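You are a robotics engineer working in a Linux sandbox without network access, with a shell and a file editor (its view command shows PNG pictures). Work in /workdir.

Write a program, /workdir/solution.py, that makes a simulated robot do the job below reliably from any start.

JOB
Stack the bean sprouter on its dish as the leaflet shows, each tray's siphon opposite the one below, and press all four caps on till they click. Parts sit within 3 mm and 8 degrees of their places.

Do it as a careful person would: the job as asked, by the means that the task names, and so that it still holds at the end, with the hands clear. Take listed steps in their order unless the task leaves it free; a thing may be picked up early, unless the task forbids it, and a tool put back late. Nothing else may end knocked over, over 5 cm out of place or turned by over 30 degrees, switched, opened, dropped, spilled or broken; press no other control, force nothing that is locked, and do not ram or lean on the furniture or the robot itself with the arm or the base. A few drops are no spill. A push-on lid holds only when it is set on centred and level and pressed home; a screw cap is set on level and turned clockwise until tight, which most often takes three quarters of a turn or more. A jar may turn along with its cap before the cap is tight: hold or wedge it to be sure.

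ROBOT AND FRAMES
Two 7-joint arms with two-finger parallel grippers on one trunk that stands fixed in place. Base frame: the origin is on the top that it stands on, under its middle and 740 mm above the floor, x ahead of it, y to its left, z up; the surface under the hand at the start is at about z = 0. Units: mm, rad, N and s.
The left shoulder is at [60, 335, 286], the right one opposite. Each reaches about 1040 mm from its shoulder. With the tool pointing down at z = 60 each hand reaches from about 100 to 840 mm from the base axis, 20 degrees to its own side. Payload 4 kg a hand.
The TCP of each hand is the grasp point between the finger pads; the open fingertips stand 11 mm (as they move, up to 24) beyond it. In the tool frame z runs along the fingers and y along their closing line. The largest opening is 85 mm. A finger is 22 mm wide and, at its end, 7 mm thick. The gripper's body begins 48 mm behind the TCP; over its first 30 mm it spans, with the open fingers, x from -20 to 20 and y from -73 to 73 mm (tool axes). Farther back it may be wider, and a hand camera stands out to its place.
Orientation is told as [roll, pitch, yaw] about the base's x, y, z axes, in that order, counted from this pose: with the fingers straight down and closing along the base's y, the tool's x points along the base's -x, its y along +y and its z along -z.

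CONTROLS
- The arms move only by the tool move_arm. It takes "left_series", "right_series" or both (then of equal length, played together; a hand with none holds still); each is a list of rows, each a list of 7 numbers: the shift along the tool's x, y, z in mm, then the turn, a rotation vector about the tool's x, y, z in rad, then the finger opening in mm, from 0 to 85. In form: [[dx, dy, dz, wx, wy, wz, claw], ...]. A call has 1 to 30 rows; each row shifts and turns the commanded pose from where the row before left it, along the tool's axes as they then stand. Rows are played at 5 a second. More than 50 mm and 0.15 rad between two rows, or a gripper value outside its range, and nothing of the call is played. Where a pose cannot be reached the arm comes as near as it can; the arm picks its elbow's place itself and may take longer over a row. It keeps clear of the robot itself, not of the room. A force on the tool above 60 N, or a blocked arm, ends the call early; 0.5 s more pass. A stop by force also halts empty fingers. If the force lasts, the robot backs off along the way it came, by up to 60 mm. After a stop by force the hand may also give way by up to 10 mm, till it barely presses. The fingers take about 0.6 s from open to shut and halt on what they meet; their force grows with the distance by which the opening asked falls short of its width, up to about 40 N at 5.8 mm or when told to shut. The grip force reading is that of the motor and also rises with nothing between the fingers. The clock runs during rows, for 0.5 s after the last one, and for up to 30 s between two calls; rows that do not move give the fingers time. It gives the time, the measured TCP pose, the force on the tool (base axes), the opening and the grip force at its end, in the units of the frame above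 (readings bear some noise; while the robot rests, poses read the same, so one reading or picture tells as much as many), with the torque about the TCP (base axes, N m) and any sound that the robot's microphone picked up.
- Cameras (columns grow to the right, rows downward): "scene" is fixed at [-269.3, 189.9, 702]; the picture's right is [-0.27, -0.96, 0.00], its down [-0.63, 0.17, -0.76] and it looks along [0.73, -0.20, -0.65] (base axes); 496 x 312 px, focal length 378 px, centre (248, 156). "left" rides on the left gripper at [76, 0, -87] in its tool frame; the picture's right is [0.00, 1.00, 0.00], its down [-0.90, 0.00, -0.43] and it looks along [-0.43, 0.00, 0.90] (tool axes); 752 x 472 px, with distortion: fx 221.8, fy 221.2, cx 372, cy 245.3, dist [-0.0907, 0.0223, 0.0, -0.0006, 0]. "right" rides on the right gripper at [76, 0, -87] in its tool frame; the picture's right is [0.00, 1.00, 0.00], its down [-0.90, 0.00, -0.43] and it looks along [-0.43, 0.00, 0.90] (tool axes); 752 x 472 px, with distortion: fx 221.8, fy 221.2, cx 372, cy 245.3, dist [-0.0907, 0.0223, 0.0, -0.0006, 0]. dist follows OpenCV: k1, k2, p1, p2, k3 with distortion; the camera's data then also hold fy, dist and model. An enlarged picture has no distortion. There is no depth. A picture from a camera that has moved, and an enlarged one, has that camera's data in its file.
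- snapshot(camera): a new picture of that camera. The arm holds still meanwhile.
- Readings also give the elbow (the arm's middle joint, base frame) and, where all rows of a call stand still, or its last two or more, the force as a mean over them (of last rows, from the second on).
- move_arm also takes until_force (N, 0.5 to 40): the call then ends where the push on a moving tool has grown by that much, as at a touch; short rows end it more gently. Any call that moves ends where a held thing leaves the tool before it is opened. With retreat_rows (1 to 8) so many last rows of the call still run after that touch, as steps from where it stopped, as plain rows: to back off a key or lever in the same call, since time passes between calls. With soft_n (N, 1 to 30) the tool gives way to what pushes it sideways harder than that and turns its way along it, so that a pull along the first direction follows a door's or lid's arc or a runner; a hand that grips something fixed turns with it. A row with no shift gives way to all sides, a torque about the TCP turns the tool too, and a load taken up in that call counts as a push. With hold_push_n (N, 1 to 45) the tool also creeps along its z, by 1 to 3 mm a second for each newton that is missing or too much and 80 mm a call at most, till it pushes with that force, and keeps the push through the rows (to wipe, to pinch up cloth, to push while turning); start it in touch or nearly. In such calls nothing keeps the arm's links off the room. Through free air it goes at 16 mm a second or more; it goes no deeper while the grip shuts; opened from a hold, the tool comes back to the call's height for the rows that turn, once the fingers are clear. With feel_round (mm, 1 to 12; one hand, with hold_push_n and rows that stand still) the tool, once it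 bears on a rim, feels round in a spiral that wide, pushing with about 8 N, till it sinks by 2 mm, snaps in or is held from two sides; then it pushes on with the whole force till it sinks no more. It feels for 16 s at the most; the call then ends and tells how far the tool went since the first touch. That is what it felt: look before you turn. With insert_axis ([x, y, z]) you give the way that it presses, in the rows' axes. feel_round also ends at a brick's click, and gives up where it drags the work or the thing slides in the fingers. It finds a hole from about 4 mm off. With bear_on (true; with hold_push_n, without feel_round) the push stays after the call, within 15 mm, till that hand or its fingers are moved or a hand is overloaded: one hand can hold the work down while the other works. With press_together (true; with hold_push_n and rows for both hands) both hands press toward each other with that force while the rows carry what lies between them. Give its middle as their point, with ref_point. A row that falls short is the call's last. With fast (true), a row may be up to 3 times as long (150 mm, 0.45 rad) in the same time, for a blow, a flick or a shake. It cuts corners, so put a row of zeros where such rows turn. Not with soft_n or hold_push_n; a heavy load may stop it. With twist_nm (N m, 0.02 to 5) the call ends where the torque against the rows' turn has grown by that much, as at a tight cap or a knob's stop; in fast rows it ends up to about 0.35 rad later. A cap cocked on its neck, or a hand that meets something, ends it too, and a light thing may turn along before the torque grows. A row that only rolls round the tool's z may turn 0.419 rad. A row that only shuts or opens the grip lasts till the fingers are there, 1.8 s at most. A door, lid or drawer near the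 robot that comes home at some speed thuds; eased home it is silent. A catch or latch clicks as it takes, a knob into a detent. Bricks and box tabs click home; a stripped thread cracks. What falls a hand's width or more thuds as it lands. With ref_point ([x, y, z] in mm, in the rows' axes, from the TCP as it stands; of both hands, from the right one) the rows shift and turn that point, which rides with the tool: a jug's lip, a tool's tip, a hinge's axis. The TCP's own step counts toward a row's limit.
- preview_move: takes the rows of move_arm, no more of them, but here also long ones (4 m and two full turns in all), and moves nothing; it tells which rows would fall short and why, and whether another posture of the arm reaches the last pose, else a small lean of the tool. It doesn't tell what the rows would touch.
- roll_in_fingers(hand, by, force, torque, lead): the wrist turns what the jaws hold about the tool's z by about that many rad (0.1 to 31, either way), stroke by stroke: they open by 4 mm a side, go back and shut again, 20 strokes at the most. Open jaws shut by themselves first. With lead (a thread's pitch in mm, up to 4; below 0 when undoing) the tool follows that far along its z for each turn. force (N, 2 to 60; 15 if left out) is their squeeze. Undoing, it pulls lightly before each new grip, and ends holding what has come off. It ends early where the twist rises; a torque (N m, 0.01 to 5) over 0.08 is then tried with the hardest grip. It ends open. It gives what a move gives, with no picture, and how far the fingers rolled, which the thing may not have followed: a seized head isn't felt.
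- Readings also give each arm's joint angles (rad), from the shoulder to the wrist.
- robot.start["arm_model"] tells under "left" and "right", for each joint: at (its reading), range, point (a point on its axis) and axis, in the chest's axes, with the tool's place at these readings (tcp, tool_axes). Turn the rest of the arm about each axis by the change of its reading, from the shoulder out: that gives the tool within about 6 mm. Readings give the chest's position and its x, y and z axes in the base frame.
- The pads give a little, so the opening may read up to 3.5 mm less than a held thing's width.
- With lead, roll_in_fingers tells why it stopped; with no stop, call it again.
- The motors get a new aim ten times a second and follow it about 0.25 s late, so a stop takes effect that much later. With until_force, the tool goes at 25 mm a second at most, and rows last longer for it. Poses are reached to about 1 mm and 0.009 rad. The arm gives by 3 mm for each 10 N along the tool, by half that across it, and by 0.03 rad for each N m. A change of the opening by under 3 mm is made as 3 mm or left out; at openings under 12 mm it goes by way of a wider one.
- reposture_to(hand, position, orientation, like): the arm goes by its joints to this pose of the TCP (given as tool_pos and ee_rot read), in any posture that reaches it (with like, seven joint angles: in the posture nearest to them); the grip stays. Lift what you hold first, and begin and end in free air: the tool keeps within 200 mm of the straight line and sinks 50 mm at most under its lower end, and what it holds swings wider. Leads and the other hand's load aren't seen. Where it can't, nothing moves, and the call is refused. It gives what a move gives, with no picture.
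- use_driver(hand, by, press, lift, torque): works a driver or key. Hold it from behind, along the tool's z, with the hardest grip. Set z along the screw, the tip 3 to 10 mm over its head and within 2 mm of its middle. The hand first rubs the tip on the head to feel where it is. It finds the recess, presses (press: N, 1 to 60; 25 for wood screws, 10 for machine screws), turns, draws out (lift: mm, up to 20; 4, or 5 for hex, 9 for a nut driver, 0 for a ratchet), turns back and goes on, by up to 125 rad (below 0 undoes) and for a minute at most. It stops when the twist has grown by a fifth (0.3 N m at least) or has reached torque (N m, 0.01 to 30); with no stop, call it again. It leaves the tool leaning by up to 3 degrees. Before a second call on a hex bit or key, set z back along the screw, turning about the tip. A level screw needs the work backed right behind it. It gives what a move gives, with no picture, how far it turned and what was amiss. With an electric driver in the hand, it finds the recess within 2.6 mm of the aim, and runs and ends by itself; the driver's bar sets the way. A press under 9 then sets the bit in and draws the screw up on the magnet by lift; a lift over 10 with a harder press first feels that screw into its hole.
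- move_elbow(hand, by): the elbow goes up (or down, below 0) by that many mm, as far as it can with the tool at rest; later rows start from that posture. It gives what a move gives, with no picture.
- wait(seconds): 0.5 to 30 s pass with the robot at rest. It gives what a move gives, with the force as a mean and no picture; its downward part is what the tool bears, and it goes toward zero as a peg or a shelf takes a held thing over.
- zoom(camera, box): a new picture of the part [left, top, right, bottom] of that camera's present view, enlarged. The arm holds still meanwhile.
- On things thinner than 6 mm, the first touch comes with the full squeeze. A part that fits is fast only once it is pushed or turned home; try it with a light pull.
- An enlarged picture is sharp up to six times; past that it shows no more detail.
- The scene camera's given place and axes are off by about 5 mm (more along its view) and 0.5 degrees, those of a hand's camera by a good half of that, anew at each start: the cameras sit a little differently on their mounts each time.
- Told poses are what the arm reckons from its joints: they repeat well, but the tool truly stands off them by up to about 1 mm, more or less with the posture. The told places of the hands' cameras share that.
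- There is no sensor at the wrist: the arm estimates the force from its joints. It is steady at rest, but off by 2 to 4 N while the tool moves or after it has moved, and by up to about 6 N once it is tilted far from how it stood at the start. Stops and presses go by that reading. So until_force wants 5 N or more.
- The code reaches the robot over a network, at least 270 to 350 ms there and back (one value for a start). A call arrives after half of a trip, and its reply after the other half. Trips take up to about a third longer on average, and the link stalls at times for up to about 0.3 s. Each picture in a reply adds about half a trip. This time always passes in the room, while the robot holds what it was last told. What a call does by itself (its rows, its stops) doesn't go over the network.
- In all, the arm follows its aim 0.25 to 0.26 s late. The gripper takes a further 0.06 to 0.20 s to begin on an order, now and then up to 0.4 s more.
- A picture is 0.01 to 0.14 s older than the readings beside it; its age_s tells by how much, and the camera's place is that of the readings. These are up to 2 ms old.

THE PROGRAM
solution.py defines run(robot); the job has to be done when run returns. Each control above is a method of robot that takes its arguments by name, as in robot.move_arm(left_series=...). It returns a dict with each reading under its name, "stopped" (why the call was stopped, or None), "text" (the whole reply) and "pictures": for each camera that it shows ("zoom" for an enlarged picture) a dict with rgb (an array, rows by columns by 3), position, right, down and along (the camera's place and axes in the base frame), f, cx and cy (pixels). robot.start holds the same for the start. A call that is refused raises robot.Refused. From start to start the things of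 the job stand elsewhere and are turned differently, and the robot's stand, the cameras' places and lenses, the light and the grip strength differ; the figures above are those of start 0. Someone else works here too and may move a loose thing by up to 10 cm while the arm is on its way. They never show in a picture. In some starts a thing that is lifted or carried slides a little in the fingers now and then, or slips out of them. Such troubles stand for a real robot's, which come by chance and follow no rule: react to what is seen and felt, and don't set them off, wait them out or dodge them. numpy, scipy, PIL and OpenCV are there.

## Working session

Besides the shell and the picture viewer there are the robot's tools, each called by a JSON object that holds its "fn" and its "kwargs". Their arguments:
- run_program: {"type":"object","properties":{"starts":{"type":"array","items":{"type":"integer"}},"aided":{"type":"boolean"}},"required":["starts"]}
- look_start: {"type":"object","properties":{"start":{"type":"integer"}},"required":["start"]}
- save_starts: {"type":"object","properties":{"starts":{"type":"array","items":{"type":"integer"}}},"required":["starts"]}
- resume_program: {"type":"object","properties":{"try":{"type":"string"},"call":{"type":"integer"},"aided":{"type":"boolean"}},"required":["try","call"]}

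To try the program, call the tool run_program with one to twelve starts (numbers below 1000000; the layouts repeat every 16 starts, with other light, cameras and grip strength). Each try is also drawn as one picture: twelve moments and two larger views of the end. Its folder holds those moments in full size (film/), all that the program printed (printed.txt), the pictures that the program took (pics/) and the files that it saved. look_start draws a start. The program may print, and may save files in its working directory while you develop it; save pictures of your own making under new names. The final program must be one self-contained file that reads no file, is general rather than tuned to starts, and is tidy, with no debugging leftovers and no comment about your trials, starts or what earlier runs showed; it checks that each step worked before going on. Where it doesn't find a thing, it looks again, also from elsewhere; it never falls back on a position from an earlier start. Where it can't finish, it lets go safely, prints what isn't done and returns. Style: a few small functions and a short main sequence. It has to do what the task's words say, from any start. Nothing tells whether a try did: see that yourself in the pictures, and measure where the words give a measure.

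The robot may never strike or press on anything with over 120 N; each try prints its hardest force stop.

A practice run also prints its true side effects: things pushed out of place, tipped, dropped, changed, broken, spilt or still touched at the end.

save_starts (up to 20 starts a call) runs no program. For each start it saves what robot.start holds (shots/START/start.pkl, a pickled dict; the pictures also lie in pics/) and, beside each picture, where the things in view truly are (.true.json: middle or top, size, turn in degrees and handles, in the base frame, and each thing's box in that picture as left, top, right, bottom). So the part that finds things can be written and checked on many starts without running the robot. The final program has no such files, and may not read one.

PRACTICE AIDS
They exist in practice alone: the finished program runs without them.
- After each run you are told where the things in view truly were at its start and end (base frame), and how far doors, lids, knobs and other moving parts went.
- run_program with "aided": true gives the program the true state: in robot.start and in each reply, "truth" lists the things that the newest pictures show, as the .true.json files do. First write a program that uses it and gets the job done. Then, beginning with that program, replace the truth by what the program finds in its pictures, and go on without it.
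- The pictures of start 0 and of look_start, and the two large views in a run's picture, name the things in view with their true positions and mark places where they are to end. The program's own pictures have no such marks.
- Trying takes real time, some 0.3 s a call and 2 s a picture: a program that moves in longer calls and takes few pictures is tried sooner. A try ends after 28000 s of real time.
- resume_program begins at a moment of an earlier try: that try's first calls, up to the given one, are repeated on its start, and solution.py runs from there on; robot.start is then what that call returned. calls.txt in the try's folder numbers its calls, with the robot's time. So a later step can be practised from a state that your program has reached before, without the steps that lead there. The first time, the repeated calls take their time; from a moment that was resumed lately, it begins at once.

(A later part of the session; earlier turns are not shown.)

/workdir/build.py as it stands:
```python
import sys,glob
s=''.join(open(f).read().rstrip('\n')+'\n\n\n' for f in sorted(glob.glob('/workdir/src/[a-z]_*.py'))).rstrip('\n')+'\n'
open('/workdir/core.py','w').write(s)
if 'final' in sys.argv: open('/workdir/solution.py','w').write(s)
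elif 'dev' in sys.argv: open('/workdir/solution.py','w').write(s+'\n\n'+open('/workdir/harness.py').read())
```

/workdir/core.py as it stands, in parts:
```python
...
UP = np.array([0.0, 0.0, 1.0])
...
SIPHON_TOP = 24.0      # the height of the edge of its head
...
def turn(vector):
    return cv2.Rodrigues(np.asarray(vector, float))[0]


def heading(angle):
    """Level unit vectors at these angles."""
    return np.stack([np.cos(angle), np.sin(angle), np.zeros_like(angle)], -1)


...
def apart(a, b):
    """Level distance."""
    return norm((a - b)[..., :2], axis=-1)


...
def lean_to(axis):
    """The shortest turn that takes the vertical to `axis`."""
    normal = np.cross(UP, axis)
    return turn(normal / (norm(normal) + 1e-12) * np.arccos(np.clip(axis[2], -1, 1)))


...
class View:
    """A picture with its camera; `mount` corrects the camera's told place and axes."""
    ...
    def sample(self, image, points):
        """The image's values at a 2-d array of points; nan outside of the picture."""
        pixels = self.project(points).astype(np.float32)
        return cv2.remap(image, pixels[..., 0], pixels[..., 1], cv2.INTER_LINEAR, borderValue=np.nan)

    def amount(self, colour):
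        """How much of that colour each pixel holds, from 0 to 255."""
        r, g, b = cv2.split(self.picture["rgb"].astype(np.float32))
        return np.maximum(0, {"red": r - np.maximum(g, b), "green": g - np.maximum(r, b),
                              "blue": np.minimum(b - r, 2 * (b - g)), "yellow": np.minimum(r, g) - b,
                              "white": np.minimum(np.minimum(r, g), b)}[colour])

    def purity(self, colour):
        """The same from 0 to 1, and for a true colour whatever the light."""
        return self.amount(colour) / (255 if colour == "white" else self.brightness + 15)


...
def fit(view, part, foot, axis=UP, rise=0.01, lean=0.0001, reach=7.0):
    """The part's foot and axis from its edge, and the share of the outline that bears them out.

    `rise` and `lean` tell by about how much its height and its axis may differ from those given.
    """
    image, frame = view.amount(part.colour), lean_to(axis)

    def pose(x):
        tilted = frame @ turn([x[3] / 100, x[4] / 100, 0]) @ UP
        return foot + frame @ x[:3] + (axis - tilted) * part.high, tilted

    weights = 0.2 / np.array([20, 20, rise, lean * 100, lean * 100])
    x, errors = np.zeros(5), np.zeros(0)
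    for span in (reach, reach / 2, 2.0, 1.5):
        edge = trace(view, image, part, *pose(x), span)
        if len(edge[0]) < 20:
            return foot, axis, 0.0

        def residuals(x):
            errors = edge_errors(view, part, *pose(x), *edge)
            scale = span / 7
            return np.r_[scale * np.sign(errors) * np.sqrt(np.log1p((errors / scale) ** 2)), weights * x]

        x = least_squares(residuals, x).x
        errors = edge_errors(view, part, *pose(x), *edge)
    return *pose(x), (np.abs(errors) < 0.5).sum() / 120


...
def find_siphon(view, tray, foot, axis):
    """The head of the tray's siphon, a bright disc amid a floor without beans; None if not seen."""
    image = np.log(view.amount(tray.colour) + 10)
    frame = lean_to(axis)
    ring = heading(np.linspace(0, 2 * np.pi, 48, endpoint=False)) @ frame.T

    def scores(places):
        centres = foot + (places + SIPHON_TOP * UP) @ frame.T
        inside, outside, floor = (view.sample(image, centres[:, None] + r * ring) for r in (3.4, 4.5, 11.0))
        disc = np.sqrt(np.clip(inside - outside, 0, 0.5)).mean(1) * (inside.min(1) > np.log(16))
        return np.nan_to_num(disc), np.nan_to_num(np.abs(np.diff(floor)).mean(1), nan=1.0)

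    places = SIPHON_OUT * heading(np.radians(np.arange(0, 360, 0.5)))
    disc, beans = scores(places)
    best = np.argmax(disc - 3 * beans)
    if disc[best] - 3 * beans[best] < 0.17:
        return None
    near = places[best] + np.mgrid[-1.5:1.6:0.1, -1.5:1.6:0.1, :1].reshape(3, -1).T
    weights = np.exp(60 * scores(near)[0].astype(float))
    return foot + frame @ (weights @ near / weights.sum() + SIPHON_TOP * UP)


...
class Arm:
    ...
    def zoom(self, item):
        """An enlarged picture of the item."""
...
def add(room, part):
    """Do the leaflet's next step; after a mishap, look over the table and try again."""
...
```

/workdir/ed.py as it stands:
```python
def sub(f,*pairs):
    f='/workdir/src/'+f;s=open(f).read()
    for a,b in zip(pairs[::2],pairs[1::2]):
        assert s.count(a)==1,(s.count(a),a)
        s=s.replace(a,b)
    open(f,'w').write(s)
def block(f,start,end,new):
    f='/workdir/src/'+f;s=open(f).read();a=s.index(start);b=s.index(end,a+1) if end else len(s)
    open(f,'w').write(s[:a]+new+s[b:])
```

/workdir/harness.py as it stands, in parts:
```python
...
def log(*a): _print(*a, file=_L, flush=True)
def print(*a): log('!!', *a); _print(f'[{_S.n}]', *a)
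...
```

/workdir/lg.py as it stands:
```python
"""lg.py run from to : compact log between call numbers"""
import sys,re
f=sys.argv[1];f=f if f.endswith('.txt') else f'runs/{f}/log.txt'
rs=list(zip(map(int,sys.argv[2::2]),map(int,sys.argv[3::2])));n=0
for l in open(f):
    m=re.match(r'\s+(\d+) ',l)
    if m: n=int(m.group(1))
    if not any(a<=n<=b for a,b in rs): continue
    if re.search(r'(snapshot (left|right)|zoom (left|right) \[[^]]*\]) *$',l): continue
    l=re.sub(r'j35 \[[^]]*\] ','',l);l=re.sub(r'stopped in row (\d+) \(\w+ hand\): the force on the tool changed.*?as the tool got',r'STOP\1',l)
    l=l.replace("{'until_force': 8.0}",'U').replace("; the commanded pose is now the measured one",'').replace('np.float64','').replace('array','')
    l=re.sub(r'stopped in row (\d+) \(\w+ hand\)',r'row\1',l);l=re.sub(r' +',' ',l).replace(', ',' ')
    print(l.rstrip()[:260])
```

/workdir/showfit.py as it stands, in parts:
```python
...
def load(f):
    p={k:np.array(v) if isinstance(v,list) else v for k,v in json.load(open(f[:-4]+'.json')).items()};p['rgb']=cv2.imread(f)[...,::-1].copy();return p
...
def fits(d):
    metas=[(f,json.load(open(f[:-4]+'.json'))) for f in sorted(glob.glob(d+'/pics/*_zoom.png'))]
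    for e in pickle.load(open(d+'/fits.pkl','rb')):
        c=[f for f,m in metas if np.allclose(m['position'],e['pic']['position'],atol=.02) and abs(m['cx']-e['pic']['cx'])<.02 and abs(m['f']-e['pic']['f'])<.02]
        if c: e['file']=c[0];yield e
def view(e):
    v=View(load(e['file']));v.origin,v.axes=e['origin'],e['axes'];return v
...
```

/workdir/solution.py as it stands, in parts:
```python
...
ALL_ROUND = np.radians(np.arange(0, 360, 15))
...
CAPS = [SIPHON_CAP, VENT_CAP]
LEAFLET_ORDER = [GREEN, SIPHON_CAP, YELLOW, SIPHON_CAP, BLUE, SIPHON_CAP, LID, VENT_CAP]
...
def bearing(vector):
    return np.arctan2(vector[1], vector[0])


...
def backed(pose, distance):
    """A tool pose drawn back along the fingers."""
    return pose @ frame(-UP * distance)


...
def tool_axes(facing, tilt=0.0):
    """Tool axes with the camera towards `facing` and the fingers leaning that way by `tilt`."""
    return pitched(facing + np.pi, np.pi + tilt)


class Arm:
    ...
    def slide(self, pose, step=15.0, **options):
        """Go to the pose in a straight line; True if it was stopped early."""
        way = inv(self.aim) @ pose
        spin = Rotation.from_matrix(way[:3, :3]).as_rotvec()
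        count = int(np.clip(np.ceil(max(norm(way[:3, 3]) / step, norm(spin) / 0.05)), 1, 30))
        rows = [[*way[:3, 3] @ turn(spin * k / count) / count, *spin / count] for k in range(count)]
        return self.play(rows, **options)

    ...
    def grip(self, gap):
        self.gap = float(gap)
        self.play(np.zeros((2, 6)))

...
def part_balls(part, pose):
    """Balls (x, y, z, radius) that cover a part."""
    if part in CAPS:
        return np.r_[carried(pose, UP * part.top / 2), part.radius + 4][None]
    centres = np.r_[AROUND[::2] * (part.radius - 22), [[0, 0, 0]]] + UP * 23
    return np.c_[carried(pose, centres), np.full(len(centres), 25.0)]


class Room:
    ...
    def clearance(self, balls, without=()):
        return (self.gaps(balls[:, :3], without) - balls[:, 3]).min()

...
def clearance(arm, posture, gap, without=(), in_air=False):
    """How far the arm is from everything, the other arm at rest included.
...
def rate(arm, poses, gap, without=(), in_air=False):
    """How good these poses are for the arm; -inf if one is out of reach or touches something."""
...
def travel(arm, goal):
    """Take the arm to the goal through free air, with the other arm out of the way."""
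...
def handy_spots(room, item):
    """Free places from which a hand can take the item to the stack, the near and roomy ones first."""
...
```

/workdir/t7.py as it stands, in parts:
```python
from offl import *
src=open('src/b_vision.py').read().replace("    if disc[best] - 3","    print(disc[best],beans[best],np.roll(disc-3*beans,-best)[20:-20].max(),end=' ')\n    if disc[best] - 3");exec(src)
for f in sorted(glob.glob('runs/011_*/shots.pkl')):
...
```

View /tmp/a.png

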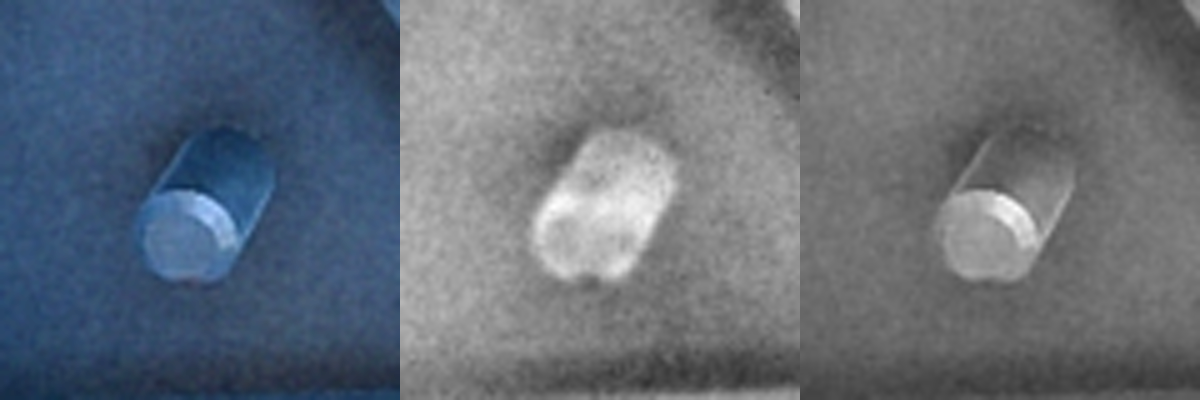

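```bash
cd /workdir; cat > t29.py <<'EOF'
import sys,pickle,glob,json,numpy as np,os
from core import *
from PIL import Image
def tray_views(runs):
    for run in runs:
        try: F=pickle.load(open(f'{run}/fits.pkl','rb'))
        except Exception: continue
        J=[(j,json.load(open(j))) for j in sorted(glob.glob(f'{run}/pics/*zoom.json'))];used=set()
        for f in F:
            if 'tray' not in f['part'] or f['out'][2]<.25: continue
            for j,d in J:
                if j not in used and abs(d['f']-f['pic']['f'])<1e-2 and abs(d['cx']-f['pic']['cx'])<.1 and norm(np.array(d['position'])-f['pic']['position'])<.2: break
            else: continue
            used.add(j)
            v=View(dict(f['pic'],rgb=np.array(Image.open(j[:-4]+'png').convert('RGB'))));v.origin,v.axes=f['origin'],f['axes']
            yield run,j,f,v,next(p for p in TRAYS if p.name==f['part'])
if __name__=='__main__':
  R=[]
  for run,j,f,v,part in tray_views(sorted(glob.glob('runs/02[0-9]_*'))):
    foot,axis,_=f['out'];fr=lean_to(axis);ring=heading(np.linspace(0,2*np.pi,48,endpoint=False))@fr.T
    A,B=np.log(v.amount(part.colour)+10),np.log(v.brightness+10)
    ce=foot+(45*heading(np.radians(np.arange(0,360,.5)))+24*UP)@fr.T
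    S=lambda im,r:v.sample(im,ce[:,None]+r*ring)
    gate=S(A,3.4).min(1)>np.log(16);beans=np.nan_to_num(np.abs(np.diff(S(A,11.))).mean(1),nan=1.)
    red=np.nan_to_num(S(v.purity('red').astype(np.float32),5.).mean(1)).max()
    D=[np.nan_to_num(np.sqrt(np.clip(S(im,3.4)-S(im,4.5),0,.5)).mean(1)) for im in (A,B)]
    R.append(dict(run=run,j=j,n=f['n'],part=part.name,gate=gate,beans=beans,D=D,red=red,hand=f['kw'].get('reach')==10))
  pickle.dump(R,open('/tmp/sip.pkl','wb'));print(len(R))
EOF
python3 t29.py; cat > t30.py <<'EOF'
import pickle,numpy as np
R=[r for r in pickle.load(open('/tmp/sip.pkl','rb')) if r['red']<.4];print(len(R))
def det(r,w):
    s=(w*r['D'][1]+(1-w)*r['D'][0])*r['gate']-3*r['beans'];b=s.argmax();d=np.abs((np.arange(720)-b+360)%720-360)
    return b/2,s[b],s[d>7].max()
for w in (0,.5,.75,1):
    X=np.array([det(r,w) for r in R]);ok=X[:,1]>.17
    print(w,'found',ok.sum(),'score pct',np.percentile(X[ok,1],[1,5,25,50]).round(2),'margin pct',np.percentile((X[:,1]-X[:,2])[ok],[0,1,5,25,50]).round(2),'hist',np.histogram(X[:,1],[-1,0,.05,.1,.14,.17,.2,.25,.3,1])[0])
for r in R:
    a,b,c=det(r,0),det(r,.5),det(r,1)
    if max(a[1],c[1])>.1 and (abs((a[0]-c[0]+180)%360-180)>1.6 or min(a[1],b[1],c[1])<.2): print(r['j'][5:],r['n'],r['part'][:3],'H' if r['hand'] else '',*['%.1f %.2f/%.2f |'%x for x in (a,b,c)])
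EOF
python3 t30.py
```

```text
638
531
0 found 451 score pct [0.17 0.21 0.3  0.35] margin pct [0.02 0.05 0.11 0.19 0.24] hist [  7  30  22  14   7  14  32  61 344]
0.5 found 461 score pct [0.19 0.24 0.34 0.39] margin pct [0.07 0.13 0.17 0.24 0.3 ] hist [ 16  28  10   9   7   7  22  47 385]
0.75 found 463 score pct [0.2  0.25 0.35 0.41] margin pct [0.09 0.14 0.18 0.26 0.32] hist [ 15  24  15   6   8   5  17  46 395]
1 found 469 score pct [0.19 0.25 0.36 0.44] margin pct [0.02 0.1  0.18 0.27 0.34] hist [ 14  22  16   5   5   9  15  39 406]
021_start2/pics/163_zoom.json 129 gre  57.5 0.13/-0.02 | 60.0 0.11/0.08 | 60.0 0.11/0.07 |
022_start9/pics/212_zoom.json 177 yel H 120.0 0.10/0.05 | 120.0 0.26/0.05 | 120.0 0.41/0.08 |
022_start9/pics/314_zoom.json 271 blu H 296.5 0.03/0.03 | 327.0 0.02/0.01 | 304.0 0.18/0.03 |
023_start11/pics/289_zoom.json 247 yel  14.5 0.16/0.02 | 14.5 0.16/0.02 | 14.5 0.16/0.07 |
023_start11/pics/357_zoom.json 311 blu H 195.0 0.17/0.05 | 195.5 0.25/0.08 | 195.5 0.34/0.07 |
024_start8/pics/249_zoom.json 207 gre  330.5 0.09/0.00 | 330.5 0.11/0.00 | 330.5 0.13/0.01 |
025_start11/pics/366_zoom.json 320 blu H 197.0 0.11/0.02 | 197.0 0.11/0.01 | 197.0 0.11/0.03 |
025_start2/pics/163_zoom.json 129 gre  60.0 0.11/-0.04 | 60.0 0.10/-0.04 | 60.0 0.10/-0.04 |
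025_start2/pics/547_zoom.json 487 yel  240.0 0.22/0.05 | 240.0 0.20/0.02 | 240.0 0.19/0.09 |
025_start9/pics/211_zoom.json 176 yel H 122.5 0.09/0.04 | 125.0 0.22/0.07 | 125.0 0.38/0.15 |
025_start9/pics/403_zoom.json 355 blu H 299.0 0.06/0.05 | 300.5 0.14/0.05 | 300.5 0.26/0.05 |
026_start32/pics/147_zoom.json 119 yel  344.0 0.19/0.12 | 344.5 0.19/0.03 | 345.0 0.19/0.09 |
026_start33/pics/088_zoom.json 67 gre H 329.5 0.19/0.05 | 330.0 0.29/0.04 | 330.0 0.41/0.03 |
026_start33/pics/111_zoom.json 87 gre  330.5 0.17/0.02 | 330.5 0.17/-0.00 | 331.0 0.18/-0.00 |
026_start33/pics/232_zoom.json 195 blu H 329.0 0.12/0.01 | 329.0 0.10/0.02 | 329.0 0.09/0.03 |
026_start35/pics/228_zoom.json 191 yel  138.5 0.22/0.05 | 138.5 0.21/0.02 | 138.5 0.20/0.14 |
026_start35/pics/315_zoom.json 272 blu  318.5 0.19/-0.00 | 318.5 0.20/-0.04 | 318.0 0.22/-0.01 |
026_start36/pics/092_zoom.json 71 gre  256.0 0.16/0.05 | 255.5 0.18/0.05 | 255.5 0.23/0.05 |
026_start36/pics/262_zoom.json 223 blu  254.0 0.10/0.03 | 254.0 0.10/0.03 | 254.0 0.10/0.03 |
026_start37/pics/180_zoom.json 147 yel H 30.0 0.13/0.06 | 31.0 0.25/0.06 | 31.0 0.38/0.07 |
026_start37/pics/204_zoom.json 168 yel  32.0 0.17/0.05 | 32.0 0.16/0.09 | 290.5 0.22/0.16 |
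026_start38/pics/121_zoom.json 95 gre  254.0 0.18/0.01 | 254.0 0.20/0.02 | 254.0 0.23/0.03 |
026_start38/pics/160_zoom.json 129 yel H 75.0 0.11/0.02 | 75.0 0.14/0.01 | 74.5 0.18/0.08 |
026_start39/pics/093_zoom.json 72 gre  15.5 0.17/-0.08 | 15.5 0.19/-0.08 | 15.5 0.21/-0.07 |
027_start13/pics/145_zoom.json 112 gre  7.0 0.17/0.05 | 6.5 0.21/0.02 | 6.0 0.27/-0.01 |
027_start2/pics/120_zoom.json 91 gre  95.0 0.17/0.02 | 95.0 0.17/0.01 | 95.0 0.17/0.02 |
027_start2/pics/309_zoom.json 263 yel H 300.5 0.15/0.09 | 300.0 0.23/0.09 | 300.0 0.31/0.11 |
027_start6/pics/185_zoom.json 151 gre  271.0 0.16/0.02 | 271.0 0.15/0.03 | 269.5 0.16/0.07 |
027_start9/pics/225_zoom.json 184 gre  284.0 0.19/-0.00 | 284.0 0.17/-0.01 | 284.0 0.16/-0.00 |
028_start12/pics/174_zoom.json 140 gre  73.5 0.13/-0.02 | 74.0 0.24/-0.00 | 74.0 0.36/0.02 |
028_start12/pics/289_zoom.json 245 yel H 14.0 0.08/0.07 | 179.5 0.04/0.04 | 180.5 0.19/0.11 |
028_start13/pics/156_zoom.json 122 gre H 346.0 0.13/0.09 | 345.5 0.27/0.09 | 345.0 0.40/0.09 |
028_start13/pics/296_zoom.json 251 yel  164.5 0.21/0.03 | 164.0 0.20/0.01 | 164.0 0.20/0.03 |
028_start14/pics/244_zoom.json 202 yel H 80.0 0.15/0.09 | 80.0 0.30/0.09 | 80.0 0.45/0.10 |
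028_start14/pics/407_zoom.json 356 blu  260.0 0.14/0.00 | 260.0 0.22/0.02 | 260.0 0.29/0.03 |
028_start4/pics/160_zoom.json 126 gre H 209.5 0.18/0.11 | 209.5 0.31/0.03 | 210.0 0.45/0.03 |
028_start8/pics/384_zoom.json 334 blu H 301.5 0.04/0.03 | 301.0 0.17/0.01 | 301.0 0.30/0.01 |
028_start8/pics/404_zoom.json 354 blu  301.0 0.17/0.03 | 301.0 0.25/0.04 | 301.0 0.33/0.05 |
029_start40/pics/133_zoom.json 105 yel H 160.5 0.04/0.04 | 151.0 0.10/0.04 | 151.0 0.20/0.08 |
029_start40/pics/192_zoom.json 158 blu H 322.5 0.28/0.24 | 330.0 0.34/0.23 | 330.0 0.44/0.21 |
029_start41/pics/191_zoom.json 158 blu H 308.0 0.03/0.00 | 298.5 0.07/0.03 | 298.5 0.25/0.03 |
029_start42/pics/068_zoom.json 51 gre H 315.5 0.12/0.03 | 316.0 0.30/0.01 | 316.0 0.51/0.05 |
029_start42/pics/126_zoom.json 99 yel H 137.0 0.07/0.06 | 136.0 0.16/0.06 | 136.0 0.27/0.06 |
029_start45/pics/210_zoom.json 174 blu H 348.5 0.14/0.03 | 349.0 0.24/0.03 | 349.0 0.35/0.03 |
029_start46/pics/068_zoom.json 51 gre H 207.0 0.12/-0.03 | 207.0 0.13/-0.03 | 207.0 0.14/-0.04 |
029_start46/pics/133_zoom.json 105 yel H 311.0 0.14/0.01 | 311.0 0.08/0.04 | 270.5 0.10/0.09 |
029_start46/pics/197_zoom.json 161 yel  29.0 0.19/0.02 | 29.0 0.22/0.03 | 29.0 0.24/0.05 |
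029_start47/pics/130_zoom.json 102 gre  331.0 0.20/0.01 | 331.0 0.24/0.02 | 331.0 0.28/0.02 |
```

```bash
cd /workdir; cp core.py core_v5.py; cat > /tmp/e.py <<'EOF'
from ed import *
sub('b_vision.py','''    image = np.log(view.amount(tray.colour) + 10)
    frame = lean_to(axis)
    ring = heading(np.linspace(0, 2 * np.pi, 48, endpoint=False)) @ frame.T

    def scores(places):
        centres = foot + (places + SIPHON_TOP * UP) @ frame.T
        inside, outside, floor = (view.sample(image, centres[:, None] + r * ring) for r in (3.4, 4.5, 11.0))
        disc = np.sqrt(np.clip(inside - outside, 0, 0.5)).mean(1) * (inside.min(1) > np.log(16))
        return np.nan_to_num(disc), np.nan_to_num(np.abs(np.diff(floor)).mean(1), nan=1.0)
''','''    images, axes = np.log([view.amount(tray.colour) + 10, view.brightness + 10]), lean_to(axis)
    ring = heading(np.linspace(0, 2 * np.pi, 48, endpoint=False)) @ axes.T

    def scores(places):
        centres = foot + (places[:, None] + SIPHON_TOP * UP) @ axes.T
        inside, outside, floor = (np.array([view.sample(image, centres + radius * ring) for image in images])
                                  for radius in (3.4, 4.5, 11.0))
        disc = np.sqrt(np.clip(inside - outside, 0, 0.5)).mean((0, 2)) * (inside[0].min(1) > np.log(16))
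        return np.nan_to_num(disc), np.nan_to_num(np.abs(np.diff(floor[0])).mean(1), nan=1.0)
''','return foot + frame @ (weights @ near','return foot + axes @ (weights @ near',
'''    image, frame = view.amount(part.colour), lean_to(axis)

    def pose(x):
        tilted = frame @ turn([x[3] / 100, x[4] / 100, 0]) @ UP
        return foot + frame @ x[:3]''','''    image, axes = view.amount(part.colour), lean_to(axis)

    def pose(x):
        tilted = axes @ turn([x[3] / 100, x[4] / 100, 0]) @ UP
        return foot + axes @ x[:3]''')
EOF
PYTHONPATH=. python3 /tmp/e.py && python3 build.py dev; cat > t31.py <<'EOF'
from t29 import *
import core_v5
X=[]
for run,j,f,v,part in tray_views(sorted(glob.glob('runs/02[0-9]_*'))):
    foot,axis,_=f['out'];a,b=core_v5.find_siphon(v,part,foot,axis),find_siphon(v,part,foot,axis)
    if a is not None and b is not None:
        X.append([apart(a,b),*[norm(((p-foot)@lean_to(axis))[:2]) for p in (a,b)],f['kw'].get('reach')==10])
        if apart(a,b)>.4: print(j,f['n'],part.name,np.round(X[-1],2))
X=np.array(X);print(len(X),np.percentile(X[:,0],[50,90,99]))
for h in (0,1): print(X[X[:,3]==h,1:3].mean(0),X[X[:,3]==h,1:3].std(0))
EOF
python3 t31.py
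```

```text
runs/021_start11/pics/060_zoom.json 45 green tray [ 0.46 45.21 44.99  0.  ]
runs/022_start11/pics/084_zoom.json 65 green tray [ 0.59 45.26 44.94  0.  ]
runs/022_start2/pics/105_zoom.json 81 green tray [ 0.45 45.49 45.04  0.  ]
runs/023_start11/pics/191_zoom.json 157 green tray [ 0.48 45.76 45.28  0.  ]
runs/023_start11/pics/365_zoom.json 318 blue tray [ 0.61 45.02 44.71  0.  ]
runs/023_start2/pics/066_zoom.json 50 green tray [ 0.49 45.14 44.93  1.  ]
runs/024_start11/pics/085_zoom.json 65 green tray [ 0.56 45.72 45.21  0.  ]
runs/024_start2/pics/056_zoom.json 41 green tray [ 0.45 45.47 45.35  0.  ]
runs/024_start2/pics/067_zoom.json 50 green tray [ 0.65 45.5  45.04  1.  ]
runs/025_start11/pics/199_zoom.json 164 green tray [ 0.46 45.58 45.14  0.  ]
runs/025_start9/pics/485_zoom.json 433 blue tray [ 0.5  45.36 45.36  0.  ]
runs/025_start9/pics/525_zoom.json 471 blue tray [ 0.43 45.16 45.14  0.  ]
runs/025_start9/pics/580_zoom.json 524 blue tray [ 0.47 45.27 45.21  0.  ]
runs/025_start9/pics/596_zoom.json 539 blue tray [ 0.61 45.5  45.48  0.  ]
runs/025_start9/pics/601_zoom.json 544 blue tray [ 0.49 45.2  45.15  0.  ]
runs/026_start32/pics/111_zoom.json 88 yellow tray [ 0.41 45.32 44.96  0.  ]
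runs/026_start32/pics/122_zoom.json 97 yellow tray [ 0.57 45.62 45.21  1.  ]
runs/026_start33/pics/088_zoom.json 67 green tray [ 0.45 45.4  45.18  1.  ]
runs/026_start34/pics/066_zoom.json 50 green tray [ 0.55 45.12 44.84  1.  ]
runs/026_start34/pics/075_zoom.json 57 green tray [ 0.48 45.09 44.75  0.  ]
runs/026_start35/pics/285_zoom.json 244 blue tray [ 0.52 44.59 44.97  0.  ]
runs/026_start36/pics/071_zoom.json 54 green tray [ 0.65 45.27 45.02  1.  ]
runs/026_start37/pics/059_zoom.json 44 green tray [ 0.42 44.86 44.74  0.  ]
runs/026_start37/pics/071_zoom.json 54 green tray [ 0.78 45.22 44.92  1.  ]
runs/026_start37/pics/133_zoom.json 106 yellow tray [ 0.52 45.18 44.91  0.  ]
runs/026_start37/pics/242_zoom.json 203 blue tray [ 0.51 45.1  44.85  0.  ]
runs/027_start6/pics/138_zoom.json 108 green tray [ 0.49 46.   45.52  0.  ]
runs/028_start12/pics/161_zoom.json 128 green tray [ 0.49 45.26 44.98  0.  ]
runs/028_start12/pics/279_zoom.json 236 yellow tray [ 0.8  45.74 44.93  0.  ]
runs/028_start4/pics/160_zoom.json 126 green tray [ 0.7  45.51 45.12  1.  ]
runs/028_start8/pics/157_zoom.json 124 green tray [ 0.42 44.37 44.79  0.  ]
runs/029_start40/pics/155_zoom.json 125 yellow tray [ 0.43 45.59 45.41  0.  ]
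runs/029_start40/pics/192_zoom.json 158 blue tray [ 6.01 44.86 45.3   1.  ]
runs/029_start40/pics/200_zoom.json 165 blue tray [ 0.4  45.12 45.01  0.  ]
runs/029_start41/pics/071_zoom.json 54 green tray [ 0.42 45.03 44.81  1.  ]
runs/029_start42/pics/056_zoom.json 41 green tray [ 0.91 45.18 44.83  0.  ]
runs/029_start42/pics/134_zoom.json 106 yellow tray [ 0.42 45.21 44.93  0.  ]
runs/029_start43/pics/395_zoom.json 346 blue tray [ 0.53 45.49 45.12  0.  ]
runs/029_start45/pics/132_zoom.json 104 yellow tray [ 0.41 45.06 45.22  1.  ]
runs/029_start46/pics/197_zoom.json 161 yellow tray [ 0.45 44.26 44.62  0.  ]
runs/029_start47/pics/105_zoom.json 80 green tray [ 0.44 45.21 45.09  1.  ]
runs/029_start47/pics/188_zoom.json 154 yellow tray [ 0.41 45.13 44.93  1.  ]
473 [0.18002159 0.38281647 0.66246869]
[44.9837681  44.90908474] [0.29160545 0.24642629]
[45.10428486 45.03215924] [0.20627986 0.16251907]
```

```bash
cd /workdir; cat > probe6.py <<'EOF'
_line_up = line_up
_drops = []
def line_up(arm):
    room, item = arm.room, arm.load
    step = len(LEAFLET_ORDER) - len(room.todo)
    rng = np.random.default_rng(int(room.stack[0].foot[0] / 10) + step)
    if item.part in CAPS and step not in _drops:
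        _drops.append(step)
        kind = {1: 'table', 3: 'beside', 5: 'table', 7: 'beside'}[step]
        if kind == 'table':
            spots = [s for s in handy_spots(room, item) if room.clearance(part_balls(item.part, frame(s)), [item]) > 50]
            poses = [frame(s + UP * 90, tool_axes(bearing(s - arm.shoulder) + 2.2 * k, 1.0)) for k in (0, 1, -1) for s in spots]
        else:
            c = room.stack[0].foot
            poses = [frame(c + UP * 45 + heading(a) * (100 + item.part.radius), tool_axes(a + np.pi, 0.8)) for a in rng.permutation(ALL_ROUND)]
        poses = [p for p in poses if rate(arm, [p, backed(p, 85)], 40) > -np.inf]
        if poses:
            travel(arm, backed(poses[0], 85)); arm.slide(poses[0]); print('DROP', kind, item.part.name, poses[0][:3, 3].round())
            arm.grip(item.part.width + 15)
    return _line_up(arm)
EOF
python3 build.py dev; cat probe6.py >> solution.py; cp -r src keep/src_v6
```

```text
(no output)
```

{"fn": "run_program", "kwargs": {"starts": [0,1,7,10,14,15], "aided": true}}

```text
start 0: the program ran to its end; ended at 1084 s after 487 calls; force stops 0; side effects: none; picture: runs/030_start0/film.png
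truly, at the start (base frame, mm): drip dish middle [511.0, -67.0, 18.0], turned -102.0 degrees; sprouting tray middle [310.0, 173.0, 23.0], turned -155.0 degrees; sprouting tray middle [234.0, -140.0, 23.0], turned 18.0 degrees; sprouting tray middle [743.0, -140.0, 23.0], turned 155.0 degrees; sprouter lid middle [629.0, 161.0, 19.0], turned 144.0 degrees; siphon cap middle [142.0, 93.0, 11.0], turned 18.0 degrees; siphon cap middle [127.0, 10.0, 11.0], turned -93.0 degrees; siphon cap middle [931.0, -61.0, 11.0], turned 0.0 degrees; vent cap middle [907.0, -197.0, 9.0], turned -25.0 degrees; leaflet middle [478.0, -324.0, 133.0], turned 180.0 degrees
truly, at the end (base frame, mm): drip dish middle [511.0, -67.0, 18.0], turned -102.0 degrees; sprouting tray middle [511.0, -68.0, 52.0], turned 165.0 degrees; sprouting tray middle [512.0, -69.0, 90.0], turned -16.0 degrees; sprouting tray middle [511.0, -67.0, 128.0], turned 164.0 degrees; sprouter lid middle [511.0, -66.0, 162.0], turned 99.0 degrees; vent cap middle [511.0, -66.0, 180.0], turned -60.0 degrees
[71] DROP table siphon cap [216. 264.  90.]
[72] Trouble: the siphon cap slipped out of the fingers.
[150] DROP beside siphon cap [435.  10.  45.]
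[151] Trouble: the siphon cap slipped out of the fingers.
[305] DROP table siphon cap [480. 132.  90.]
[306] Trouble: the siphon cap slipped out of the fingers.
[426] DROP beside vent cap [431.  12.  45.]
[427] Trouble: the vent cap slipped out of the fingers.
[485] The sprouter is stacked and all four caps have clicked.

start 1: the program ran to its end; ended at 1235 s after 553 calls; force stops 0; side effects: none; picture: runs/030_start1/film.png
truly, at the start (base frame, mm): drip dish middle [481.0, 45.0, 18.0], turned 166.0 degrees; sprouting tray middle [725.0, -84.0, 23.0], turned -69.0 degrees; sprouting tray middle [765.0, 224.0, 23.0], turned -87.0 degrees; sprouting tray middle [76.0, 155.0, 23.0], turned -76.0 degrees; sprouter lid middle [238.0, -131.0, 19.0], turned -6.0 degrees; siphon cap middle [873.0, -150.0, 11.0], turned -86.0 degrees; siphon cap middle [886.0, 76.0, 11.0], turned -83.0 degrees; siphon cap middle [320.0, 60.0, 11.0], turned 37.0 degrees; vent cap middle [84.0, -185.0, 9.0], turned 12.0 degrees; leaflet middle [414.0, 301.0, 133.0], turned 0.0 degrees
truly, at the end (base frame, mm): drip dish middle [481.0, 45.0, 18.0], turned 166.0 degrees; sprouting tray middle [481.0, 45.0, 52.0], turned -30.0 degrees; sprouting tray middle [482.0, 45.0, 90.0], turned 150.0 degrees; sprouting tray middle [482.0, 46.0, 128.0], turned -29.0 degrees; sprouter lid middle [481.0, 46.0, 162.0], turned 36.0 degrees; vent cap middle [481.0, 46.0, 180.0], turned 172.0 degrees
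[48] Trouble: the green tray slipped out of the fingers.
[114] DROP table siphon cap [612. -33.  90.]
[115] Trouble: the siphon cap slipped out of the fingers.
[219] Trouble: the yellow tray slipped out of the fingers.
[284] DROP beside siphon cap [426. -49.  45.]
[285] Trouble: the siphon cap slipped out of the fingers.
[401] DROP table siphon cap [ 711. -165.   90.]
[402] Trouble: the siphon cap slipped out of the fingers.
[500] DROP beside vent cap [424. -54.  45.]
[501] Trouble: the vent cap slipped out of the fingers.
[552] The sprouter is stacked and all four caps have clicked.

start 7: the program ran to its end; ended at 1041 s after 423 calls; force stops 0; side effects: none; picture: runs/030_start7/film.png
truly, at the start (base frame, mm): drip dish middle [451.0, -57.0, 18.0], turned 93.0 degrees; sprouting tray middle [260.0, 237.0, 23.0], turned 64.0 degrees; sprouting tray middle [232.0, -87.0, 23.0], turned -162.0 degrees; sprouting tray middle [863.0, -217.0, 23.0], turned -162.0 degrees; sprouter lid middle [655.0, 147.0, 19.0], turned -174.0 degrees; siphon cap middle [-20.0, 107.0, 11.0], turned 161.0 degrees; siphon cap middle [102.0, 31.0, 11.0], turned -55.0 degrees; siphon cap middle [950.0, 74.0, 11.0], turned -122.0 degrees; vent cap middle [674.0, -32.0, 9.0], turned 113.0 degrees; leaflet middle [460.0, -323.0, 133.0], turned 178.0 degrees
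truly, at the end (base frame, mm): drip dish middle [451.0, -57.0, 18.0], turned 93.0 degrees; sprouting tray middle [452.0, -57.0, 52.0], turned 15.0 degrees; sprouting tray middle [451.0, -57.0, 90.0], turned -165.0 degrees; sprouting tray middle [451.0, -57.0, 128.0], turned 15.0 degrees; sprouter lid middle [655.0, 147.0, 19.0], turned -174.0 degrees; siphon cap middle [612.0, 229.0, 9.0], turned -95.0 degrees; vent cap middle [674.0, -32.0, 9.0], turned 113.0 degrees
[68] DROP table siphon cap [216. 264.  90.]
[69] Trouble: the siphon cap slipped out of the fingers.
[199] DROP beside siphon cap [375.  20.  45.]
[200] Trouble: the siphon cap slipped out of the fingers.
[298] Trouble: the blue tray slipped out of the fingers.
[366] DROP table siphon cap [711. 297.  90.]
[367] Trouble: the siphon cap slipped out of the fingers.
[403] Trouble: something lies where the siphon cap was to be set down.
[407] Trouble: something lies where the siphon cap was to be set down.
[411] Trouble: something lies where the siphon cap was to be set down.
[416] Trouble: something lies where the siphon cap was to be set down.
[418] Trouble: the siphon cap slipped out of the fingers.
[418] Giving up: the siphon cap could not be put on. Not put on: siphon cap, lid, vent cap.

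start 10: the program ran to its end; ended at 1200 s after 519 calls; force stops 0; side effects: none; picture: runs/030_start10/film.png
truly, at the start (base frame, mm): drip dish middle [453.0, 6.0, 18.0], turned 0.0 degrees; sprouting tray middle [649.0, -106.0, 23.0], turned -86.0 degrees; sprouting tray middle [676.0, 115.0, 23.0], turned 79.0 degrees; sprouting tray middle [257.0, 140.0, 23.0], turned -25.0 degrees; sprouter lid middle [145.0, -101.0, 19.0], turned 13.0 degrees; siphon cap middle [759.0, -62.0, 11.0], turned -177.0 degrees; siphon cap middle [884.0, 194.0, 11.0], turned -141.0 degrees; siphon cap middle [286.0, -69.0, 11.0], turned 119.0 degrees; vent cap middle [43.0, 121.0, 9.0], turned 57.0 degrees; leaflet middle [527.0, 332.0, 133.0], turned 0.0 degrees
truly, at the end (base frame, mm): drip dish middle [453.0, 6.0, 18.0], turned 0.0 degrees; sprouting tray middle [454.0, 7.0, 52.0], turned -45.0 degrees; sprouting tray middle [454.0, 9.0, 90.0], turned 135.0 degrees; sprouting tray middle [453.0, 11.0, 128.0], turned -45.0 degrees; sprouter lid middle [453.0, 10.0, 162.0], turned 73.0 degrees; vent cap middle [453.0, 10.0, 180.0], turned 112.0 degrees
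[69] DROP table siphon cap [612. -66.  90.]
[70] Trouble: the siphon cap slipped out of the fingers.
[189] DROP beside siphon cap [360.  62.  45.]
[190] Trouble: the siphon cap slipped out of the fingers.
[247] Trouble: the fingers missed the siphon cap.
[369] DROP table siphon cap [678. 132.  90.]
[370] Trouble: the siphon cap slipped out of the fingers.
[467] DROP beside vent cap [ 486. -103.   45.]
[468] Trouble: the vent cap slipped out of the fingers.
[518] The sprouter is stacked and all four caps have clicked.

start 14: the program ran to its end; ended at 1158 s after 523 calls; force stops 0; side effects: none; picture: runs/030_start14/film.png
truly, at the start (base frame, mm): drip dish middle [447.0, 87.0, 18.0], turned -174.0 degrees; sprouting tray middle [542.0, -161.0, 23.0], turned 166.0 degrees; sprouting tray middle [701.0, 71.0, 23.0], turned -175.0 degrees; sprouting tray middle [245.0, 69.0, 23.0], turned -83.0 degrees; sprouter lid middle [302.0, -219.0, 19.0], turned 37.0 degrees; siphon cap middle [864.0, -107.0, 11.0], turned 50.0 degrees; siphon cap middle [863.0, 148.0, 11.0], turned -26.0 degrees; vent cap middle [106.0, -61.0, 9.0], turned 67.0 degrees; leaflet middle [536.0, 323.0, 133.0], turned -2.0 degrees
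truly, at the end (base frame, mm): drip dish middle [447.0, 87.0, 18.0], turned -174.0 degrees; sprouting tray middle [448.0, 87.0, 52.0], turned -153.0 degrees; sprouting tray middle [447.0, 87.0, 90.0], turned 27.0 degrees; sprouting tray middle [448.0, 86.0, 128.0], turned -153.0 degrees; sprouter lid middle [448.0, 88.0, 162.0], turned 84.0 degrees; vent cap middle [448.0, 88.0, 180.0], turned -95.0 degrees
[71] DROP table siphon cap [216. 264.  90.]
[72] Trouble: the siphon cap slipped out of the fingers.
[189] DROP beside siphon cap [392.  -8.  45.]
[190] Trouble: the siphon cap slipped out of the fingers.
[212] Trouble: the fingers missed the siphon cap.
[282] Trouble: the siphon cap slipped out of the fingers.
[327] Trouble: the siphon cap slipped out of the fingers.
[369] DROP table siphon cap [ 678. -231.   90.]
[370] Trouble: the siphon cap slipped out of the fingers.
[469] DROP beside vent cap [391. -11.  45.]
[470] Trouble: the vent cap slipped out of the fingers.
[522] The sprouter is stacked and all four caps have clicked.

start 15: the program ran to its end; ended at 1463 s after 612 calls; force stops 0; side effects: none; picture: runs/030_start15/film.png
truly, at the start (base frame, mm): drip dish middle [505.0, 1.0, 18.0], turned -175.0 degrees; sprouting tray middle [729.0, -99.0, 23.0], turned -62.0 degrees; sprouting tray middle [915.0, 228.0, 23.0], turned 96.0 degrees; sprouting tray middle [210.0, 88.0, 23.0], turned 11.0 degrees; sprouter lid middle [293.0, -172.0, 19.0], turned -105.0 degrees; siphon cap middle [905.0, 11.0, 11.0], turned 97.0 degrees; siphon cap middle [608.0, 130.0, 11.0], turned 104.0 degrees; vent cap middle [89.0, -124.0, 9.0], turned 157.0 degrees; leaflet middle [570.0, 287.0, 133.0], turned -1.0 degrees
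truly, at the end (base frame, mm): drip dish middle [507.0, 4.0, 18.0], turned -176.0 degrees; sprouting tray middle [508.0, 5.0, 52.0], turned -34.0 degrees; sprouting tray middle [508.0, 3.0, 90.0], turned 145.0 degrees; sprouting tray middle [507.0, 3.0, 128.0], turned -34.0 degrees; sprouter lid middle [507.0, 2.0, 162.0], turned -60.0 degrees; vent cap middle [507.0, 2.0, 180.0], turned 93.0 degrees
[102] DROP table siphon cap [645.  99.  90.]
[103] Trouble: the siphon cap slipped out of the fingers.
[259] DROP beside siphon cap [453. -90.  45.]
[260] Trouble: the siphon cap slipped out of the fingers.
[405] DROP table siphon cap [678.  99.  90.]
[406] Trouble: the siphon cap slipped out of the fingers.
[528] DROP beside vent cap [409. -52.  45.]
[529] Trouble: the vent cap slipped out of the fingers.
[610] The sprouter is stacked and all four caps have clicked.
```

```bash
cd /workdir; python3 lg.py 030_start7 366 423 | cut -c1-210
```

```text
 366 t888 move l [711.6 296.5 89.1] [-0.01 1. 3.09] F [-1.8 2.7 1.0] g 17.1 42.2 cap [728 296 79] y0 t57
!! DROP table siphon cap [711. 297. 90.]
 367 t889 move l [711.3 296.5 89.2] [-0.01 1. 3.09] F [-1.8 2.6 1.0] g 33.3 0.1 cap [550 269 10] y0 t80
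!! Trouble: the siphon cap slipped out of the fingers.
> free_hands
 368 t891 move l [668.6 298.0 115.7] [-0.01 1. 3.09] F [-0.1 0.6 2.4] g 33.3 0.1 cap [550 268 9] y0 t90
 369 t893 move l [638.9 299.5 134.2] [-0.01 1. 3.09] F [-0.4 1.7 2.7] g 84.8 0.1
> survey
 370 t897 repo l [602.6 265.4 203.9] [0.05 0.5 3.13] F [-0.6 2.8 1.0] g 84.8 0.1
 371 t902 repo l [399.9 269.8 399.8] [0.01 0.01 3.14] F [-0.2 1.5 0.3] g 84.8 0.1
 373 t904 repo l [449.8 320.0 639.9] [ 0. 0.79 -3.14] F [-1.3 1.4 2.1] g 84.8 0.0
 374 t906 repo r [399.8 -269.6 399.5] [ 0. -0. 3.14] F [0.3 -0.5 0.5] g 84.8 0.0
 376 t909 repo r [449.7 -320.3 640.4] [ 0. 0.79 -3.14] F [1.5 -0.6 -3.5] g 84.8 0.0
 377 t915 repo l [430.5 200.2 399.8] [ 0. -0. -1.57] F [-0.2 2.0 -0.5] g 84.8 0.0
 379 t922 repo l [450.2 320.2 639.2] [ 0. 0.78 -3.14] F [0.4 1.7 0.6] g 84.8 0.1
 380 t929 repo r [429.9 -199.5 400.2] [ 0. -0. 1.57] F [-0.6 -0.3 0.6] g 84.8 0.1
 stock [('dish' [452 -55 0]) ('green tray' [452 -55 29]) ('yellow tray' [451 -55 67]) ('blue tray' [451 -55 105]) ('lid' [653 149 0]) ('vent cap' [674 -32 0]) ('siphon cap' [549 269 0])]
> approach siphon cap[548.89 268.88 0. ]
 382 t936 repo r [450.1 -319.9 639.8] [-0.01 0.79 3.13] F [0.8 -0.4 -4.1] g 84.8 0.1
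 383 t939 repo l [573.8 288.6 390.0] [0.01 0.39 3.14] F [-0.8 1.6 1.8] g 84.8 0.1
 384 t941 repo l [548.9 268.6 115.6] [-0. -0. 3.14] F [-1.4 1.6 -0.4] g 84.8 0.1
 fit siphon cap from [548.89 268.88 0. ] to [549.62 268.75 0. ] axis [-0. 0.] share 0.47
 find_cap (([560.66 267.16 9. ]) ([-0.99 0.1  0. ]))
 387 t947 repo l [574.2 289.2 389.9] [0.01 0.39 3.13] F [-1.4 1.7 0.7] g 84.8 0.2
 388 t949 repo l [449.8 320.3 640.4] [-0. 0.79 3.14] F [-0.3 2.6 1.6] g 84.8 0.1
 389 t953 repo r [626.7 -43.3 439.6] [ 0.52 0.09 -1.66] F [1.0 -1.5 -2.2] g 84.8 0.2
 390 t956 repo r [497.3 274.2 103.4] [-0. -0.49 -0.1 ] F [0.1 -0.7 -0.5] g 84.8 0.0
 fit siphon cap from [550.21 268.26 0. ] to [549.37 266.69 -0. ] axis [-0. -0.] share 0.51
 find_cap (([561.61 266.94 9. ]) ([-1.  0.05 0. ]))
> take right siphon cap[561.61 266.94 9. ] [538.03 268.18 29.12]
 393 t960 move r [512.3 269.2 77.4] [-0. -0.49 -0.05] F [-0.8 -0.3 -2.1] g 36.4 0.1
 394 t964 move r [538.4 267.9 29.0] [-0. -0.49 -0.05] F [0.5 -0.9 -1.6] g 36.4 0.0 U
 395 t966 move r [538.4 268.1 29.5] [-0. -0.49 -0.05] F [0.7 -0.9 -1.5] g 17.6 42.2 cap [550 267 9] y0 t90
 396 t968 move r [538.3 268.1 99.6] [-0. -0.49 -0.05] F [0.4 -0.7 -3.1] g 17.6 42.0 cap [550 268 79] y0 t90
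> set_down right
 397 t972 repo r [538.6 268.0 159.7] [-0. -0.49 -0.05] F [0.6 1.1 -2.9] g 17.6 42.4 cap [551 267 139] y0 t90
 398 t976 repo r [529.3 318.0 108.9] [ 0.63 0.17 -0.96] F [-2.2 -0.5 -3.5] g 17.6 41.6 cap [539 328 90] y0 t58
 399 t981 repo r [532.7 247.8 160.3] [ 0.01 1.08 -2.24] F [-1.9 0.0 -5.0] g 17.6 41.5 cap [546 264 148] y0 t0
 400 t982 repo r [533.0 248.2 93.0] [ 0.01 1.08 -2.25] F [-1.7 -1.3 -5.0] g 17.6 41.5 cap [546 264 81] y0 t0
> lower right [532.95 248.19 23.24]
 401 t985 move r [533.1 248.8 45.5] [ 0.01 1.08 -2.25] F [-2.0 -1.6 -4.4] g 17.6 41.9 U cap [546 265 33] y0 t0
 402 t988 move r [533.5 249.0 37.7] [ 0.01 1.09 -2.25] F [-2.3 -0.2 -3.8] g 16.0 41.9 U STOP9 cap [546 264 11] y0 t1
 short by 14.5
 403 t989 move r [532.6 248.3 93.5] [ 0. 1.07 -2.26] F [-2.1 -0.8 -4.8] g 16.0 41.4 cap [545 263 66] y0 t1
!! Trouble: something lies where the siphon cap was to be set down.
> free_hands
> set_down right
 404 t993 repo r [372.0 245.7 93.3] [ 0.01 1.08 -2.06] F [-2.0 -1.1 -3.2] g 16.0 42.0 cap [382 263 66] y0 t1
> lower right [371.17 246.01 23.24]
 405 t997 move r [372.2 246.5 45.3] [ 0.01 1.08 -2.06] F [-2.9 -0.2 -4.6] g 16.0 42.4 U cap [382 264 18] y0 t1
 406 t1000 move r [371.6 246.8 37.6] [ 0.01 1.08 -2.06] F [-3.3 0.3 -2.9] g 16.0 41.6 U STOP8 cap [381 264 11] y0 t1
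 short by 14.4
 407 t1001 move r [371.8 245.2 93.3] [-0.01 1.08 -2.07] F [-2.5 -0.6 -5.1] g 16.0 41.8 cap [381 263 66] y0 t1
!! Trouble: something lies where the siphon cap was to be set down.
> free_hands
> set_down right
 408 t1004 repo r [210.8 277.3 93.2] [ 0. 1.08 -1.82] F [-2.8 -1.0 -2.8] g 16.0 41.7 cap [216 296 66] y0 t1
> lower right [210.96 277.13 23.24]
 409 t1007 move r [211.0 277.5 45.7] [ 0. 1.08 -1.82] F [-3.9 -0.4 -4.0] g 16.0 41.6 U cap [216 297 19] y0 t1
 410 t1010 move r [211.3 278.0 37.4] [ 0. 1.08 -1.82] F [-4.7 -0.6 -3.5] g 16.0 42.1 U STOP8 cap [216 297 11] y0 t1
 short by 14.2
 411 t1012 move r [211.1 276.7 93.5] [ 0. 1.08 -1.81] F [-3.9 -0.6 -5.9] g 16.0 41.9 cap [216 296 67] y0 t1
!! Trouble: something lies where the siphon cap was to be set down.
> free_hands
> set_down right
 412 t1015 repo r [443.3 351.4 74.4] [ 0. 1.08 -2.08] F [-3.2 0.7 -3.0] g 16.0 41.7 cap [453 369 47] y0 t1
 413 t1018 repo r [696.7 315.8 93.1] [-0. 1.08 -2.35] F [-1.7 -0.3 -5.5] g 16.0 41.9 cap [711 330 66] y0 t1
> lower right [696.54 315.47 23.24]
 414 t1020 move r [697.0 315.7 45.2] [-0. 1.08 -2.35] F [-2.5 -0.7 -5.2] g 16.0 42.1 U cap [711 330 18] y0 t1
 415 t1023 move r [697.1 316.1 37.5] [ 0.01 1.09 -2.34] F [-1.4 0.0 -4.2] g 16.0 42.2 U STOP10 cap [711 330 11] y0 t1
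 short by 14.3
 416 t1025 move r [696.3 315.3 93.2] [ 0. 1.08 -2.35] F [-2.5 -1.3 -5.8] g 16.0 41.9 cap [710 329 66] y0 t1
!! Trouble: something lies where the siphon cap was to be set down.
> free_hands
> set_down right
 417 t1027 repo r [696.6 315.2 160.4] [ 0. 1.08 -2.35] F [-0.8 -2.0 -5.0] g 16.0 41.6 cap [710 329 133] y0 t1
 418 t1029 repo r [711.3 276.0 157.2] [ 0.01 1.07 -2.38] F [-0.8 -1.1 -4.1] g 0.0 29.9 stopped (right hand): the held thing left the tool thud cap [614 229 11] y0 t104
!! Trouble: the siphon cap slipped out of the fingers.
!! Giving up: the siphon cap could not be put on. Not put on: siphon cap lid vent cap.
> free_hands
 419 t1030 move r [708.7 279.2 157.5] [ 0.01 1.07 -2.38] F [-2.2 -1.2 -4.8] g 12.0 0.2 cap [612 229 9] y0 t90
 420 t1032 move r [674.8 252.7 182.0] [ 0.01 1.08 -2.37] F [0.0 -0.2 -5.1] g 12.0 0.0
 421 t1034 move r [650.1 234.2 198.3] [ 0.01 1.07 -2.37] F [-1.9 -0.2 -5.7] g 85.1 0.0
 422 t1037 repo r [694.7 -60.8 468.5] [ 0.01 0.93 -2.74] F [0.8 0.5 -4.1] g 85.1 0.1
 423 t1041 repo r [449.7 -320.9 640.3] [ 0. 0.78 -3.14] F [2.0 0.5 -3.3] g 84.8 0.1
```

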